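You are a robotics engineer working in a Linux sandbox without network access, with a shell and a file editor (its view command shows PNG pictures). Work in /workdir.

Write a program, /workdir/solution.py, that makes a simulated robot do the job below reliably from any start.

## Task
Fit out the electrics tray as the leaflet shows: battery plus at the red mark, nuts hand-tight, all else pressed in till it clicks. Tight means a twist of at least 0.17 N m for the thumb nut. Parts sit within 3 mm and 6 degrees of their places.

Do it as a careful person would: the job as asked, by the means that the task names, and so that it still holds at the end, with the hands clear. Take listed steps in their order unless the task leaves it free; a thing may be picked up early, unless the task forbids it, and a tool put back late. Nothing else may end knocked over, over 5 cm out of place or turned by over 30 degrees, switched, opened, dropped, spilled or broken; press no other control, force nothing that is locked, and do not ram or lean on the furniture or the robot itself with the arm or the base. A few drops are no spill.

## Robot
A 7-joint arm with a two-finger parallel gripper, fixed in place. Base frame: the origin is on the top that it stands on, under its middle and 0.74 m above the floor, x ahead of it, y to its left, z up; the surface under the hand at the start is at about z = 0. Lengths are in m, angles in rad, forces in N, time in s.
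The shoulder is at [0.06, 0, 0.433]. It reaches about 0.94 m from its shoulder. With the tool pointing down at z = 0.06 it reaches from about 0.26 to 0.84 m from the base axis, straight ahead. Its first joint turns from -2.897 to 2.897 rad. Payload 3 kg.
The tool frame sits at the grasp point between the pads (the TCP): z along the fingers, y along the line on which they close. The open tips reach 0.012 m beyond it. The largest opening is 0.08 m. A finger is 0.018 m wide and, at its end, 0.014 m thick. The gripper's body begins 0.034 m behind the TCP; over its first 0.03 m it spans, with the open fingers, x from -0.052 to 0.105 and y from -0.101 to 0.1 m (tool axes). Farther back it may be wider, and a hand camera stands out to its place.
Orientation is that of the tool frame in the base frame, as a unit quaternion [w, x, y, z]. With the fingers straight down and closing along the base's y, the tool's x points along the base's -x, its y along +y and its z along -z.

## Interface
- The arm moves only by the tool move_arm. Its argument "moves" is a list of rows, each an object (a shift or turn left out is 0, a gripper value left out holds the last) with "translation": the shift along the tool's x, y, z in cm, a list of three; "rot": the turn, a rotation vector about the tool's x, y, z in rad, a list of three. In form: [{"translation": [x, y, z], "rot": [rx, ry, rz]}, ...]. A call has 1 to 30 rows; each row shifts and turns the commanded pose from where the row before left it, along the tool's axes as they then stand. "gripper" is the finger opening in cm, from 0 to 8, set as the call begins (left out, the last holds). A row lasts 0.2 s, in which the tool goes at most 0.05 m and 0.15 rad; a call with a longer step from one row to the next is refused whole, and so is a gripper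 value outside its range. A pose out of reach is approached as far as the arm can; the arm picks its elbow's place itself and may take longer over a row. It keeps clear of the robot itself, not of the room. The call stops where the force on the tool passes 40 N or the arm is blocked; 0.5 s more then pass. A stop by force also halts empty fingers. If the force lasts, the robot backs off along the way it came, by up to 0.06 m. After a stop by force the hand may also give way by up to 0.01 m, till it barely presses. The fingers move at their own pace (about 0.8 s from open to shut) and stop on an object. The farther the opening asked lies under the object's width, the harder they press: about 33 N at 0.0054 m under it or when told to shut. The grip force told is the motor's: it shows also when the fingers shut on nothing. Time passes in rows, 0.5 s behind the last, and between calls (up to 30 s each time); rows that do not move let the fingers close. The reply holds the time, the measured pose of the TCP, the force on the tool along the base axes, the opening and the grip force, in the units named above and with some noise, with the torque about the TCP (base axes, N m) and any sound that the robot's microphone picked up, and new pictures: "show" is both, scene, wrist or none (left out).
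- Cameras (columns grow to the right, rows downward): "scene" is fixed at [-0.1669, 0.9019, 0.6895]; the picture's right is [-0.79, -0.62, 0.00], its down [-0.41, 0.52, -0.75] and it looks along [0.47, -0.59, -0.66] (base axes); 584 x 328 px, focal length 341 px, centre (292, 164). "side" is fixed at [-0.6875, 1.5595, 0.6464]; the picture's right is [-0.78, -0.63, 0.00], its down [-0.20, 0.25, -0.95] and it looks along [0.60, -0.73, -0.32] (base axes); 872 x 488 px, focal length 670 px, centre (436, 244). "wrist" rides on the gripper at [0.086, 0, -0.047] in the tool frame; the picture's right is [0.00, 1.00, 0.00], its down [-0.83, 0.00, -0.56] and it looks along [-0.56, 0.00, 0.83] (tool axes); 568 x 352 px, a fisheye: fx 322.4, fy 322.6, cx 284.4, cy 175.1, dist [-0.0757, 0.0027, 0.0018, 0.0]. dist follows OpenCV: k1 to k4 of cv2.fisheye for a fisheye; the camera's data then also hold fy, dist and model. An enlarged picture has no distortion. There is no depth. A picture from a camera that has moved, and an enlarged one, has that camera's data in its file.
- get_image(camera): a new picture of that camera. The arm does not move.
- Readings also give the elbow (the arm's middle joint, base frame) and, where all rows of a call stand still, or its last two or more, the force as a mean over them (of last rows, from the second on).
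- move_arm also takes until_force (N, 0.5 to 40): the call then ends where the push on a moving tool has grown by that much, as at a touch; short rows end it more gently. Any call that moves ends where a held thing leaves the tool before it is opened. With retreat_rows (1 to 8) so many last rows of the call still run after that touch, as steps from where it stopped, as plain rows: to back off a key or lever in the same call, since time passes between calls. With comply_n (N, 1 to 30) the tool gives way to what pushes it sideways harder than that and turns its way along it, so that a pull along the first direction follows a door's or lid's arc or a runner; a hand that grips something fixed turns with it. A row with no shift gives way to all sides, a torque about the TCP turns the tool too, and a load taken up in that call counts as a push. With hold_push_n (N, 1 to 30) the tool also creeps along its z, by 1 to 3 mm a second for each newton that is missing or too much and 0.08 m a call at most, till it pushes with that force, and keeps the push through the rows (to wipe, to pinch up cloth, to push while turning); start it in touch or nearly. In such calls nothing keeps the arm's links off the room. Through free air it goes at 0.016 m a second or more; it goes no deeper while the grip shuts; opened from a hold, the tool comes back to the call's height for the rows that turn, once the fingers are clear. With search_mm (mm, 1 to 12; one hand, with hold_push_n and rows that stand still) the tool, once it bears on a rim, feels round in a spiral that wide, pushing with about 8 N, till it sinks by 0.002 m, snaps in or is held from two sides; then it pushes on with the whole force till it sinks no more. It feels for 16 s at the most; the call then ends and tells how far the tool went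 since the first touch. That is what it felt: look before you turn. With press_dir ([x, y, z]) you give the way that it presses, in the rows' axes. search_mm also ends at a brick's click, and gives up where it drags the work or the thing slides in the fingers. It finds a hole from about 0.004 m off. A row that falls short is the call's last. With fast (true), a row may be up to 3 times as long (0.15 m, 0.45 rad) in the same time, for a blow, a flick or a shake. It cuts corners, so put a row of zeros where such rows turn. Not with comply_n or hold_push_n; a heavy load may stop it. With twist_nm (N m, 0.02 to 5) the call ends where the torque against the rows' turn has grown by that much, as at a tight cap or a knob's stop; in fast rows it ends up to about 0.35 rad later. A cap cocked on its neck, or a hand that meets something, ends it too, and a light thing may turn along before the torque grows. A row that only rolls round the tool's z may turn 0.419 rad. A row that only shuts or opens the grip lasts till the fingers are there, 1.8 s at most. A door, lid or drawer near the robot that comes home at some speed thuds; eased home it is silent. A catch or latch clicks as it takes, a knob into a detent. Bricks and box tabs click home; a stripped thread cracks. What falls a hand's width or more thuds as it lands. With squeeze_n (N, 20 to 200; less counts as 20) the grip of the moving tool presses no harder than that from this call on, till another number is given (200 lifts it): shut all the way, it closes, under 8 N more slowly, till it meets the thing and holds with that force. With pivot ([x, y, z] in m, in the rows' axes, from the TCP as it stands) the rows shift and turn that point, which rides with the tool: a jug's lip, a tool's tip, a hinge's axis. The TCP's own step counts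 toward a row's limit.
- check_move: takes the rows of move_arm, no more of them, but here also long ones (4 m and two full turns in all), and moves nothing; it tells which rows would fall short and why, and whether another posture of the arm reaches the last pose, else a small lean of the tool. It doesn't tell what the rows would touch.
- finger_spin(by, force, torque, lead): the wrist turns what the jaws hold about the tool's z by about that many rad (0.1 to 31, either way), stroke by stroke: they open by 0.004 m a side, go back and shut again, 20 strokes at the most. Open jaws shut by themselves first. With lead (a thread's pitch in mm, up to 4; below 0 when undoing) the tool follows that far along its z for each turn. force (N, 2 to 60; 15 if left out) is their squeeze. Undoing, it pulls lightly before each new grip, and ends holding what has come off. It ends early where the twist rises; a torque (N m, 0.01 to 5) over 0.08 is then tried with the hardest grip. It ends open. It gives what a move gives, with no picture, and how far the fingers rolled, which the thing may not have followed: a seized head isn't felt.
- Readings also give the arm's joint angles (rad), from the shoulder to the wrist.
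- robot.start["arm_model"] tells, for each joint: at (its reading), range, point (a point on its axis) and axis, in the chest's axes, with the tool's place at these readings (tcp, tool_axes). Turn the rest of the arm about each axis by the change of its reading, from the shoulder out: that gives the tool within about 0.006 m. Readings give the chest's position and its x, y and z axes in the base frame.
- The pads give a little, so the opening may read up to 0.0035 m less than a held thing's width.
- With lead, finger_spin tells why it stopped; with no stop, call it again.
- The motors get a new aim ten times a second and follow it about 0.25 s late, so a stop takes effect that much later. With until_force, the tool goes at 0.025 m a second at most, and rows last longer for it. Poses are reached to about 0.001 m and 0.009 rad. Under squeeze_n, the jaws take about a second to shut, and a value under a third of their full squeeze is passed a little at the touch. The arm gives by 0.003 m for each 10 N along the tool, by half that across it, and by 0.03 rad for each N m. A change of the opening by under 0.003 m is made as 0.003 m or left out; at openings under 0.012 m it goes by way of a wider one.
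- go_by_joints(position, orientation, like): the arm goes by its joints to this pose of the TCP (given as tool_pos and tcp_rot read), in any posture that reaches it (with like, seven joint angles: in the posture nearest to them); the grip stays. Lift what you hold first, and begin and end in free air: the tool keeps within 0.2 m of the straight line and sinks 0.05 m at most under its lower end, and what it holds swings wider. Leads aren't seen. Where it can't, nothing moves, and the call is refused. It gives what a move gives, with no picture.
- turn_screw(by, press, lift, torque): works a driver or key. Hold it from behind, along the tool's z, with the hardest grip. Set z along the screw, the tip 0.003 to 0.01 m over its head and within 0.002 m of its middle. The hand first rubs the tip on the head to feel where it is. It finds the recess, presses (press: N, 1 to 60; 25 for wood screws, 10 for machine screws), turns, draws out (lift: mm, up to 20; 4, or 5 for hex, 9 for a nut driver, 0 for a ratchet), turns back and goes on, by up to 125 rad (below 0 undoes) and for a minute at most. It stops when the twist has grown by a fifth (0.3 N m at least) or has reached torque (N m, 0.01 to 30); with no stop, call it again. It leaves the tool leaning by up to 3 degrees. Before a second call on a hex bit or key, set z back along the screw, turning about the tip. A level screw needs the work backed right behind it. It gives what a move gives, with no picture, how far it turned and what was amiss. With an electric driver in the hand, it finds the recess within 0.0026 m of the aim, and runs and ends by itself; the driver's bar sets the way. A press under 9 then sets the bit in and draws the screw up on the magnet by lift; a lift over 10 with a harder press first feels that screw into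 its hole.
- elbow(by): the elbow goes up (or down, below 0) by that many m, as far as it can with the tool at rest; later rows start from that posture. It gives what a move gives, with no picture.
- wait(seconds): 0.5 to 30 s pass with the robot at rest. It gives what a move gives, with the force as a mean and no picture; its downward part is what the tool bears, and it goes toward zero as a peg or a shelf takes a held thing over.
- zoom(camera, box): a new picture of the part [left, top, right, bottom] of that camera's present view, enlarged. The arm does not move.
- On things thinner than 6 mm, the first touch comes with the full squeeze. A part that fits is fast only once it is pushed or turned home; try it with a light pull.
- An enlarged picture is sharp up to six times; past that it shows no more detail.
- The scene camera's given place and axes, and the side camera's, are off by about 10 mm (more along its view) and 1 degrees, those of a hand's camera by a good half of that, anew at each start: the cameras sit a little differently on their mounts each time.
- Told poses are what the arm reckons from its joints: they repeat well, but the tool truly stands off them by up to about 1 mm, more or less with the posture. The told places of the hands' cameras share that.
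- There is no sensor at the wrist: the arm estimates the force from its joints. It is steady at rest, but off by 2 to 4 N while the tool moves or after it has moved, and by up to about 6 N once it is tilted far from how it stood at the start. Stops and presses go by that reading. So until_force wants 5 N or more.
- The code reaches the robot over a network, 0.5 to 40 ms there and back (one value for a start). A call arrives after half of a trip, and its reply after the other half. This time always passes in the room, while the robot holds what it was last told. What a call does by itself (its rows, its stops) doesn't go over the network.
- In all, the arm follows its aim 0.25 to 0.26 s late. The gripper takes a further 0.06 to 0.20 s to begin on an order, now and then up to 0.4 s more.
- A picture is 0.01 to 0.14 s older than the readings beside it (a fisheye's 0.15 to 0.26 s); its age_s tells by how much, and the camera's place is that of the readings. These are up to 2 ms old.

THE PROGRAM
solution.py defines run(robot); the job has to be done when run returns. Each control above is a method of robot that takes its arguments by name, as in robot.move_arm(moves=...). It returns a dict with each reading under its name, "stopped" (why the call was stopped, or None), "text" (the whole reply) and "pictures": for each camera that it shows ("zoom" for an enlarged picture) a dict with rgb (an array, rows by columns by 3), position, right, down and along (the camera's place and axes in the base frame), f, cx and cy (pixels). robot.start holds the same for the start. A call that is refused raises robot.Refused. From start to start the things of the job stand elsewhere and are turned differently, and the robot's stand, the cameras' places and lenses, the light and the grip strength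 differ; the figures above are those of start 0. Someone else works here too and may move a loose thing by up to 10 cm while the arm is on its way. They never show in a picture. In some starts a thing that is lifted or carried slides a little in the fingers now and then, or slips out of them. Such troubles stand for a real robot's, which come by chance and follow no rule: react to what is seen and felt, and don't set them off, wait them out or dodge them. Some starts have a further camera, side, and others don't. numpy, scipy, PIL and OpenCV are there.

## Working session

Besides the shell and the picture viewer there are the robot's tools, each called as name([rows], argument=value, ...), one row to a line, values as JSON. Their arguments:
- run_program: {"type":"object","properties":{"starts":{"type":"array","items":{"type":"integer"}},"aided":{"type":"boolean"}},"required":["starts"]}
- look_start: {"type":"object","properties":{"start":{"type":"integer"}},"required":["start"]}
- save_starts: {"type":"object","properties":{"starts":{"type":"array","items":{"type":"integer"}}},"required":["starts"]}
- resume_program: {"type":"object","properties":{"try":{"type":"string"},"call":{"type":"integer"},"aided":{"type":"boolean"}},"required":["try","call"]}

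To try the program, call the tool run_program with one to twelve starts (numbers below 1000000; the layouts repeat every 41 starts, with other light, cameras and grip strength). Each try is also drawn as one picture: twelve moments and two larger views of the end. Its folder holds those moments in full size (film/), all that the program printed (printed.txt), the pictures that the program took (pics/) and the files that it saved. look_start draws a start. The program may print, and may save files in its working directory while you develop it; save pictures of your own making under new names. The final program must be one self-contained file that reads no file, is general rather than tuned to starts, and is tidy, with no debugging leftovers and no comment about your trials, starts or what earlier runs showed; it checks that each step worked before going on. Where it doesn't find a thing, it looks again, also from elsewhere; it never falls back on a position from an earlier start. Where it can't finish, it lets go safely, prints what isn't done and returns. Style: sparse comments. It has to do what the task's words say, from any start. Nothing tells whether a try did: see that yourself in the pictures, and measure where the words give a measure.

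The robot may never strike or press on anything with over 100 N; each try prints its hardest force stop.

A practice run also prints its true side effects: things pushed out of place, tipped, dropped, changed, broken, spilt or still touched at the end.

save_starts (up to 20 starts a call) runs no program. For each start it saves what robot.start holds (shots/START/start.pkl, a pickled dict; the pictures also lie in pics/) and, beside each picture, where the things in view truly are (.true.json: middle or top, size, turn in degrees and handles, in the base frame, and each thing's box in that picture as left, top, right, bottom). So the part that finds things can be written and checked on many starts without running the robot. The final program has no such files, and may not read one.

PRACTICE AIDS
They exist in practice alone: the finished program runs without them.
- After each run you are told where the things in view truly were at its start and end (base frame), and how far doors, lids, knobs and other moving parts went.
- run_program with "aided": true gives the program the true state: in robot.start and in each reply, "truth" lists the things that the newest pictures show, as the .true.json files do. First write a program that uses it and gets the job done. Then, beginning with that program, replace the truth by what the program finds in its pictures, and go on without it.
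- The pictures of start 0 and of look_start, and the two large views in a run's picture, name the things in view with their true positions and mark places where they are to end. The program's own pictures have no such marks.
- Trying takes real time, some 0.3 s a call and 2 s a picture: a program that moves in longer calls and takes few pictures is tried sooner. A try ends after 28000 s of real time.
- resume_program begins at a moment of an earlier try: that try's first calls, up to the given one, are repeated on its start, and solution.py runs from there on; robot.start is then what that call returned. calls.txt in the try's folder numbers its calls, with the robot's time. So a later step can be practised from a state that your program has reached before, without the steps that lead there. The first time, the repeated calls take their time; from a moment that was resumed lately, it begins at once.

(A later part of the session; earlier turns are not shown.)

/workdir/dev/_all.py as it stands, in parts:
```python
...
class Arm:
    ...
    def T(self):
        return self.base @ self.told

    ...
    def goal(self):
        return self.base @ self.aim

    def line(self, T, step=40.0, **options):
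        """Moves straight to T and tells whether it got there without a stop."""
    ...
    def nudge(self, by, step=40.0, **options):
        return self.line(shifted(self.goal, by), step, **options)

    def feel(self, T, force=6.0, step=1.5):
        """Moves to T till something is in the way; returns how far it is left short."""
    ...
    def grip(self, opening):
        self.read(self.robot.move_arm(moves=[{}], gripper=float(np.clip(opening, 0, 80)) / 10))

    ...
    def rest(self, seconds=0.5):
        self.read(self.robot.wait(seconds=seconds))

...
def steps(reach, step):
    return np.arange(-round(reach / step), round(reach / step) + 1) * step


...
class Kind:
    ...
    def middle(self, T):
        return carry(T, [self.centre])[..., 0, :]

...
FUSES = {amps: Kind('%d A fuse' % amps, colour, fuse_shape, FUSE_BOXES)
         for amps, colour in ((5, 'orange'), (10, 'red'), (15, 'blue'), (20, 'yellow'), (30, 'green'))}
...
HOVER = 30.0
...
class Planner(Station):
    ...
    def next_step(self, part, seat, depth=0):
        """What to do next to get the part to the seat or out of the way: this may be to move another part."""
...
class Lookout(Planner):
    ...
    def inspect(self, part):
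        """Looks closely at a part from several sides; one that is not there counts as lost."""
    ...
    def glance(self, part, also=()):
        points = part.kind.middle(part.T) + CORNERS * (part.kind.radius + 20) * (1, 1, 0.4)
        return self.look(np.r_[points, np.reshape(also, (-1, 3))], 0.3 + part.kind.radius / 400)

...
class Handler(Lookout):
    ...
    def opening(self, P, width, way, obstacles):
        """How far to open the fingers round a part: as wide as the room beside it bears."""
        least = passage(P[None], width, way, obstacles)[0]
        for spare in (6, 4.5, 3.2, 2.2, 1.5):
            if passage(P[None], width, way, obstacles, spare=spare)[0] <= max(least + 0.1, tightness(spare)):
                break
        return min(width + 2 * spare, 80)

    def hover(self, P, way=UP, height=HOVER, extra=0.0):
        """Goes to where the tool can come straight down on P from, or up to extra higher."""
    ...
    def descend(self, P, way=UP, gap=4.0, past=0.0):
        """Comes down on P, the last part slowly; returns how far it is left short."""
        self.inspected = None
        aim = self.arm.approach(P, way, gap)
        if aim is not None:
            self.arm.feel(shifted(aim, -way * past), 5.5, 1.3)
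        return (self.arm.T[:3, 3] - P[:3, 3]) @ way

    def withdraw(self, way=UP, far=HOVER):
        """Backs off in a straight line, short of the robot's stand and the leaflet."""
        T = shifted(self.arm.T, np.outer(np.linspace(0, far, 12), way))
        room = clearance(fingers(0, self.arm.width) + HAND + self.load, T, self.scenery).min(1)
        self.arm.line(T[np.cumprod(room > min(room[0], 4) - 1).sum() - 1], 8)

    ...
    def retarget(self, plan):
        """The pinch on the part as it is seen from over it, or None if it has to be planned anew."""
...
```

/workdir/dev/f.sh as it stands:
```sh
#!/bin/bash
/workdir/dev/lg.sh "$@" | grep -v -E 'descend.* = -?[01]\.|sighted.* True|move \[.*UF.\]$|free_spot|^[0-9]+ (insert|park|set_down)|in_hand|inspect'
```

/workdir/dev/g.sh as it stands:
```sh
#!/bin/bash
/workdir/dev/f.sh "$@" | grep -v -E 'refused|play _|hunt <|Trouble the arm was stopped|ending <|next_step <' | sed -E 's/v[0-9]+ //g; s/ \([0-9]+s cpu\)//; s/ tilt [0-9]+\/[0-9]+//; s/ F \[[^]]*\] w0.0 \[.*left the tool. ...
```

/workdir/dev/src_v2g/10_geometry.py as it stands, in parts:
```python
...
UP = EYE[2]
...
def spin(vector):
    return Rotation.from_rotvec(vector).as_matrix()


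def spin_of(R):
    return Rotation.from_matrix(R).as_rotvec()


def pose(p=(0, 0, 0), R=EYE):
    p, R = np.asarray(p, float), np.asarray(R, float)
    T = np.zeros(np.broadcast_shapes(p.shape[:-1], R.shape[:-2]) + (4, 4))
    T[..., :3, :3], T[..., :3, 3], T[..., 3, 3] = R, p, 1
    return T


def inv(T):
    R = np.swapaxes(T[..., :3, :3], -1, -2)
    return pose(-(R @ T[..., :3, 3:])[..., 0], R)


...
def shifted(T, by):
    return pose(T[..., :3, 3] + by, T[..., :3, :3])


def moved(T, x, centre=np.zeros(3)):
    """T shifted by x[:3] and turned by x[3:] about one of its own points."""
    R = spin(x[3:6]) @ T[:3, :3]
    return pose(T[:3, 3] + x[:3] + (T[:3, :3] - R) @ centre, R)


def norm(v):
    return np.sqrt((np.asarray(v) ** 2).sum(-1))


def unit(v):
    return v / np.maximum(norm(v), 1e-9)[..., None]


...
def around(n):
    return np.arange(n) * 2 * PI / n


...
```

```bash
cd /workdir; sed -n 278,316p runs/050_start154/log.txt | cut -c1-210 | grep -v -E 'view|sighted'; echo; sed -n 640,656p runs/050_start157/log.txt | cut -c1-210; echo;  dev/g.sh 050_start156 60 1555 | grep -v -E 'locate|next|####' | cut -c1-150 | head -70
```

```text
 496  652 ###### [5 A fuse -108] rss 312
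 496  652 next_step <5 A fuse [166.6  23.5  11.3]> [5 A fuse -108] = Plan(10.4 5 A fuse P=[169.   21.   25.8]/y59,t0 drag->[157.  112.   25.8]/y-251,t0 w0 ) 
 496  652 inspect <5 A fuse [166.6  23.5  11.3]>
 504  666  locate <5 A fuse [166.6  23.5  11.3]> _ = Find([166.6  23.4  11.4] z[0.7, -0.72, -0.0] 0.90 R) ERR[ 0.6 -0.6 -0.6] tilt 90/90 
 504  666 next_step <5 A fuse [166.6  23.4  11.4]> [5 A fuse -108] = Plan(10.3 5 A fuse P=[169.1  20.9  25.9]/y59,t0 drag->[160.1 103.9  25.9]/y-251,t0 w0 ) 
 504  666 slide Plan(10.3 5 A fuse P=[169.1  20.9  25.9]/y59,t0 drag->[160.1 103.9  25.9]/y-251,t0 w0 )
 513  683   . move [169.2  21.   26.3] F [-1.5  1.  -0.6] w0.0 ['stopped in row 6: UF']
 514  684   . move [168.8  21.2  26.3] F [-2.1  0.9 -0.2] w0.0 ['stopped in row 3: UF']
 514  684  descend [169.1  20.9  25.9]/y59,t0 [0. 0. 1.] 4 3 = 0.44 
 515  689  . move [157.   37.1  26. ] F [-1.1 -0.6 -1.4] w0.0 ['stopped in row 22: the force on the tool passed its limit at 40 N (the readings are from after the stop)']
 516  691 inspect <5 A fuse [158.   40.   11.4]>
 524  709  locate <5 A fuse [158.   40.   11.4]> _ = Find([159.5  39.5  11.5] z[-0.32, -0.95, -0.0] 0.90 R) ERR[-0.5 -0.5 -0.5] tilt 90/90 
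 524  709 next_step <5 A fuse [159.5  39.5  11.5]> [5 A fuse -108] = Plan(11.7 5 A fuse P=[158.4  36.1  26. ]/y-180,t0 drag->[152.4 111.1  26. ]/y-163,t0 w0 ) 
 524  709 slide Plan(11.7 5 A fuse P=[158.4  36.1  26. ]/y-180,t0 drag->[152.4 111.1  26. ]/y-163,t0 w0 )
 533  721   . move [158.8  35.6  26.1] F [-0.1 -0.2 -0.3] w0.0 ['stopped in row 5: UF']
 534  722   . move [157.3  35.7  26.2] F [-1.   1.8 -1.2] w0.0 ['stopped in row 3: UF']
 535  723   . move [158.   36.1  26.3] F [-1.   0.3 -0.3] w0.0 ['stopped in row 3: UF']
 535  723  descend [158.4  36.1  26. ]/y-180,t0 [0. 0. 1.] 4 3 = 0.27 
 536  726  . move [156.1  55.7  26.3] F [-1.5 -0.6 -0.1] w0.0 ['stopped in row 12: the force on the tool passed its limit at 40 N (the readings are from after the stop)']
 537  727 inspect <5 A fuse [157.7  59.1  11.5]>
 543  734  locate <5 A fuse [157.7  59.1  11.5]> _ = Find([158.5  56.   11.7] z[-0.32, -0.95, 0.0] 0.88 R) ERR[-0.5 -1.  -0.3] tilt 89/90 
 543  734 next_step <5 A fuse [158.5  56.   11.7]> [5 A fuse -108] = Plan(10.0 5 A fuse P=[157.4  52.7  26.2]/y0,t0 drag->[151.4 119.7  26.2]/y16,t0 w0 ) 
 543  734 slide Plan(10.0 5 A fuse P=[157.4  52.7  26.2]/y0,t0 drag->[151.4 119.7  26.2]/y16,t0 w0 )
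 552  746   . move [157.6  52.8  26.6] F [-0.6 -0.6 -1.2] w0.0 ['stopped in row 5: UF']
 553  747   . move [157.4  53.2  26.6] F [-0.8  0.   0.5] w0.0 ['stopped in row 2: UF']
 553  747  descend [157.4  52.7  26.2]/y0,t0 [0. 0. 1.] 4 3 = 0.41 
 554  750  . move [156.8  76.9  26.4] F [ 0.1 -0.6  0.5] w0.0 ['stopped in row 13: the force on the tool passed its limit at 40 N (the readings are from after the stop)']
 555  751 inspect <5 A fuse [158.   79.7  11.7]>

1167 1821 = True 
1167 1821 finish <red cap [-84.5  47.6 118.5]> [red cap -85]
1167 1821 ###### [black cap -5] rss 1574
1167 1821 next_step <black cap [-370.2   -2.8    7.6]> [black cap -5] = Plan(2.0 black cap P=[-376.1   -2.4   14.3]/y-184,t0 Seat-5^0 w16 ) 
1167 1821 pick Plan(2.0 black cap P=[-376.1   -2.4   14.3]/y-184,t0 Seat-5^0 w16 )
1172 1827  view 136 (568, 568) drift [-0.8 -0.   0.6] tool [-377.1   -2.4   53.1]/y-184,t0
1172 1827  sighted black cap True Find([-370.1   -3.1    7.6] z[-0.0, -0.0, 1.0] 0.75 R) ERR[-0.1 -0.1 -0.4] tilt 0/0  moved 0.7
1178 1834  descend [-376.1   -2.6   14.3]/y-184,t0 [0. 0. 1.] 13.79 = 0.07 
1181 1838 = True 
1181 1838 insert [ -5.  49. 111.]/y90,t180 [black cap -5]
1186 1844  view 137 (568, 568) drift [-0.3  0.3 -0.3] tool [ -4.2  43.1 144.8]/y-89,t0
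1186 1844  in_hand 1.39 shift [-2.3  0.8  0.8] turn [0.  1.6 0.1] w15.0 ERR[ 0.6 -0.8 -1.8] tilt 1/0
1192 1851   . move [ -5.9  43.5 124.5] F [-3.2  0.6  1.5] w15.0 ['heard: snap', 'stopped in row 10: the force on the tool passed its limit at 40 N (the readings are from after the stop)']
1192 1851  drive [ -6.   45.  126.2]/y-89,t-1 [black cap -5] = -1.73 
1193 1852  release [ -5.2  47.5 111. ]/y90,t180
1197 1855  view 138 (568, 568) drift [-0.   1.1 -1.3] tool [ -5.9  44.7 160.3]/y-89,t-1
1197 1855  sighted  True Find([ -5.   48.8 118.5] z[-0.0, 0.0, 1.0] 0.63 R) ERR[-0.   0.8 -0.5] tilt 0/0  moved 1.4

108 descend = 6.26
109 = False
150 drive = -0.52
162 slide (11.3 20 A fuse P=[225 56.5 26]/y-180,t0 drag->[227 84.5 26]/y-180,t0 w0 )
170 move [223 73.2 27.5] F [0.3 -0.1 1.4] w0.0 ['r12: the force on the tool passed its limit at 40 N (the readings are from after 
252 drive = -1.11
269 descend 4.25 = 3.05
281 !pick Trouble the fingers met something beside the 10 A fuse
349 drive = -2.79
413 drive = 0.50
417 = False
531 drive = -1.22
552 descend 4.25 = 2.59
564 !pick Trouble the fingers met something beside the 10 A fuse
584 go_b [101 -15.1 79.3] DROP
598 seek 10 A fuse ([126.1 2.2 27.4] z0.3,-0.96,0.0 0.95 R) 0s
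650 drive = -1.49
688 descend 5.30 = 8.00
700 !pick Trouble the fingers met something beside the 5 A fuse
713 descend 4.78 = 2.11
717 !pick Trouble the fingers missed the 5 A fuse
733 descend 5.30 = 3.62
745 !pick Trouble the fingers met something beside the 5 A fuse
761 descend 4.78 = 2.60
771 !pick Trouble the fingers met something beside the 5 A fuse
786 descend 4.00 = 6.84
798 !pick Trouble the fingers met something beside the 5 A fuse
847 descend = 6.47
848 = False
891 drive = -1.22
896 review _
915 slide (13.1 fuse cover P=[290.5 -65 46.9]/y-240,t34 drag->[215.5 -61 46.9]/y-240,t34 w0 )
935 slide (12.6 fuse cover P=[254.7 -65.6 46.6]/y-59,t-34 drag->[215.7 -59.6 46.6]/y-59,t-34 w0 )
957 slide (12.3 fuse cover P=[244.2 -67.5 46]/y-240,t17 drag->[216.2 -63.5 46]/y-240,t17 w0 )
1002 drive = -11.58
1007 press <fuse cover [-58.2 -47.4 36.5]> [fuse cover -58]
1016 = False
1016 press <fuse cover [-55.4 -46.6 41.9]> [fuse cover -58]
1027 = False
1027 press <fuse cover [-56 -46.7 41.8]> [fuse cover -58]
1035 = False
1058 drive = -0.58
1087 move [-92 2.7 60.7] F [-0.6 -0.5 15.7] w23.2 ['heard: snap']
1087 drive = -3.12
1092 press <relay [-97.6 5.1 44]> [relay -100]
1169 move [440.9 180.6 67.8] DROP
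1170 !pick Trouble the relay slipped from the fingers
1181 seek relay ([524.2 199.6 11.3] z0.12,-0.99,0.0 0.81 R) 0s
1248 drive = -0.93
1333 drive = 0.34
1371 drive = -0.26
1376 press <regulator [95.1 -40.4 44]> [regulator 95]
1412 drive = 10.31
1423 drive = 10.96
1424 move [98.7 43.5 67] F [2.6 -1.1 0.9] w51.7 ['the tool went since the first touch: [-0.0005, -0.0029, -0.0117]', 'heard: snap'
1429 press <ignition unit [98.3 58 52]> [ignition unit 95]
1438 press <ignition unit [97.9 57.9 52]> [ignition unit 95]
1446 press <ignition unit [97.9 57.9 52]> [ignition unit 95]
1467 move [97.2 58.2 88.7] F [1.3 -1 -0.9] w22.8 ['heard: pop']
1478 drive = 9.56
1487 drive = 11.35
1488 move [96.5 56.5 68.5] F [0.4 -2.2 1.5] w22.8 ['the tool went since the first touch: [-0.0004, -0.0018, -0.0085]', 'r1: it san
1498 drive = 1.38
1527 drive = -0.32
1550 drive = -0.95
```

```bash
cd /workdir/dev; cat > x.py <<'E'

LIMIT=900
def EXPERIMENT(F,log,S):
    arm=F.arm
    p=min([p for p in F.parts if p.kind is FUSES[10]],key=lambda p:norm(p.kind.middle(p.T)-(290,124,20)))
    F.inspect(p)
    plan=F.next_step(p,F.steps[0][2])
    arm.grip(F.opening(plan.P, plan.width, plan.way, F.around(p))); F.hover(plan.P); P=F.retarget(plan)
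    arm.line(shifted(P,UP*HOVER),10); F.descend(P,UP,10); op=arm.width; arm.grip(0)
    def st(name): 
        arm.rest(); print(name,(arm.T[:3,3]-P[:3,3]).round(1),np.degrees(spin_of(inv(P)[:3,:3]@arm.T[:3,:3])).round(0),'F',arm.force,'w%.1f'%arm.width,flush=True)
    def pull():
        a=arm.goal; s=arm.feel(shifted(a,UP*10),12,2.5); st(' pull short %.1f'%s)
        if s<3: return True
        arm.line(a); arm.grip(op); arm.line(P); arm.grip(0)
    st('gripped')
    d=unit((np.array([300,115,0])-P[:3,3])*(1,1,0)); e=np.cross(UP,d)
    def turn(axis,ang): return lambda: arm.line(moved(arm.goal,np.r_[0,0,0,axis*ang],(0,0,0)) if 0 else pose(arm.goal[:3,3])@pose(-UP*18)@pose(R=spin(axis*ang))@pose(UP*18)@pose(R=arm.goal[:3,:3]),until_force=25)
    trials=[('none',lambda:0),('inward',lambda:arm.nudge(d*4,1,until_force=20)),('across',lambda:arm.nudge(e*3,1,until_force=20)),
            ('twist',turn(UP,0.35)),('rock+',turn(e,0.3)),('rock-',turn(e,-0.3)),('flop',turn(d,0.35))]
    for name,f in trials:
        f(); st(name)
        if pull(): break
    F.withdraw(); F.glance(p)
E
python3 resume.py 050_start160 55 x.py; grep -n "def moved" -A6 ../src/10_geometry.py
```

```text
state of call 55 next [78, 133]
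68:def moved(T, x, centre=np.zeros(3)):
69-    """T shifted by x[:3] and turned by x[3:] about one of its own points."""
70-    R = spin(x[3:6]) @ T[:3, :3]
71-    return pose(T[:3, 3] + x[:3] + (T[:3, :3] - R) @ centre, R)
72-
73-
74-def norm(v):
```

resume_program(try="050_start160", call=55, aided=true)

```text
start 160: the program ran to its end; ended at 78 s after 16 calls; force stops 0; side effects: el fuse is still touched; picture: runs/052_start160/film.png
truly, at the start (base frame, m): scooter battery middle [0.395, 0.645, 0.056], turned -90.0 degrees; hold-down bar middle [0.325, 0.645, 0.022], turned -90.0 degrees; five amp fuse middle [0.199, 0.211, 0.012], turned -11.0 degrees; ten amp fuse middle [0.418, 0.126, 0.012], turned -75.0 degrees; fifteen amp fuse middle [0.416, 0.146, 0.012], turned -80.0 degrees; ten amp fuse middle [0.409, 0.089, 0.02], turned 136.0 degrees; twenty amp fuse middle [0.373, 0.098, 0.012], turned 142.0 degrees; thirty amp fuse middle [0.307, 0.144, 0.012], turned 10.0 degrees; thumb nut middle [0.27, 0.69, 0.017], turned -90.0 degrees; thumb nut middle [0.28, 0.619, 0.017], turned -157.0 degrees; terminal cap middle [0.143, 0.718, 0.008], turned -72.0 degrees; terminal cap middle [0.181, 0.627, 0.017], turned -67.0 degrees; square relay middle [0.371, 0.196, 0.021], turned -13.0 degrees; square relay middle [0.295, 0.079, 0.029], turned 46.0 degrees; ignition unit middle [0.474, 0.406, 0.012], turned -177.0 degrees; finned regulator middle [0.369, 0.141, 0.028], turned -90.0 degrees
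truly, at the end (base frame, m): scooter battery middle [0.395, 0.645, 0.056], turned -90.0 degrees; hold-down bar middle [0.325, 0.645, 0.022], turned -90.0 degrees; five amp fuse middle [0.199, 0.211, 0.012], turned -11.0 degrees; ten amp fuse middle [0.418, 0.126, 0.012], turned -75.0 degrees; fifteen amp fuse middle [0.416, 0.146, 0.012], turned -80.0 degrees; ten amp fuse middle [0.409, 0.089, 0.02], turned 136.0 degrees; twenty amp fuse middle [0.373, 0.098, 0.012], turned 142.0 degrees; thirty amp fuse middle [0.307, 0.144, 0.012], turned 10.0 degrees; thumb nut middle [0.27, 0.69, 0.017], turned -90.0 degrees; thumb nut middle [0.28, 0.619, 0.017], turned -157.0 degrees; terminal cap middle [0.143, 0.718, 0.008], turned -72.0 degrees; terminal cap middle [0.181, 0.627, 0.017], turned -67.0 degrees; square relay middle [0.371, 0.196, 0.021], turned -13.0 degrees; square relay middle [0.295, 0.079, 0.029], turned 46.0 degrees; ignition unit middle [0.474, 0.406, 0.012], turned -177.0 degrees; finned regulator middle [0.369, 0.141, 0.028], turned -90.0 degrees
in prepare
    EXPERIMENT(F,log,S); raise KeyboardInterrupt
    ~~~~~~~~~~^^^^^^^^^
  File "solution.py", line 3112, in EXPERIMENT
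    st('gripped')
    ~~^^^^^^^^^^^
  File "solution.py", line 3107, in st
    arm.rest(); print(name,(arm.T[:3,3]-P[:3,3]).round(1),np.degrees(spin_of(inv(P)[:3,:3]@arm.T[:3,:3])).round(0),'F',arm.force,'w%.1f'%arm.width,flush=True)
                ~~~~~^^^^^^^^^^^^^^^^^^^^^^^^^^^^^^^^^^^^^^^^^^^^^^^^^^^^^^^^^^^^^^^^^^^^^^^^^^^^^^^^^^^^^^^^^^^^^^^^^^^^^^^^^^^^^^^^^^^^^^^^^^^^^^^^^^^^^^^^^
TypeError: run.<locals>.print2() got an unexpected keyword argument 'flush'

robot 78 s, real 21 s, cpu 2 s, calls 71, rss 175
```

```bash
cd /workdir; ls src dev runs | head -120; wc -l src/*
```

```text
dev:
BP.pkl
_all.py
ba.py
ba3.pkl
big.py
build.sh
cal_0.pkl
cal_1.pkl
cal_10.pkl
cal_11.pkl
cal_12.pkl
cal_13.pkl
cal_14.pkl
cal_15.pkl
cal_16.pkl
cal_17.pkl
cal_18.pkl
cal_19.pkl
cal_2.pkl
cal_20.pkl
cal_21.pkl
cal_22.pkl
cal_23.pkl
cal_24.pkl
cal_25.pkl
cal_26.pkl
cal_27.pkl
cal_28.pkl
cal_29.pkl
cal_3.pkl
cal_30.pkl
cal_31.pkl
cal_32.pkl
cal_33.pkl
cal_34.pkl
cal_35.pkl
cal_36.pkl
cal_37.pkl
cal_38.pkl
cal_39.pkl
cal_4.pkl
cal_40.pkl
cal_5.pkl
cal_6.pkl
cal_7.pkl
cal_8.pkl
cal_9.pkl
clicks.py
col.pkl
collect.py
d1.txt
d2.txt
det.py
det_0.pkl
det_1.pkl
det_10.pkl
det_11.pkl
det_12.pkl
det_13.pkl
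det_14.pkl
det_15.pkl
det_16.pkl
det_17.pkl
det_18.pkl
det_19.pkl
det_2.pkl
det_20.pkl
det_21.pkl
det_22.pkl
det_23.pkl
det_24.pkl
det_25.pkl
det_26.pkl
det_27.pkl
det_28.pkl
det_29.pkl
det_3.pkl
det_30.pkl
det_31.pkl
det_32.pkl
det_33.pkl
det_34.pkl
det_35.pkl
det_36.pkl
det_37.pkl
det_38.pkl
det_39.pkl
det_4.pkl
det_40.pkl
det_5.pkl
det_6.pkl
det_7.pkl
det_8.pkl
det_9.pkl
dims.py
drifts.py
drives.py
drops.py
e.py
ed.py
exp0.py
exp_body.py
exp_jobs.py
f.sh
g.sh
handgrid.py
hands.py
hues.py
ihc.py
ihf.py
ihs.py
iht.py
kin0.py
leaf.pkl
lg.sh
lib0.py
meas.py
mk.sh
mkhand.py
   178 src/10_geometry.py
   243 src/20_arm.py
   399 src/30_seeing.py
   147 src/40_bench.py
   135 src/45_parts.py
   185 src/47_search.py
   305 src/50_station.py
   145 src/60_planning.py
   520 src/62_planner.py
   239 src/70_lookout.py
   585 src/80_fitter.py
    12 src/90_run.py
  3093 total
```

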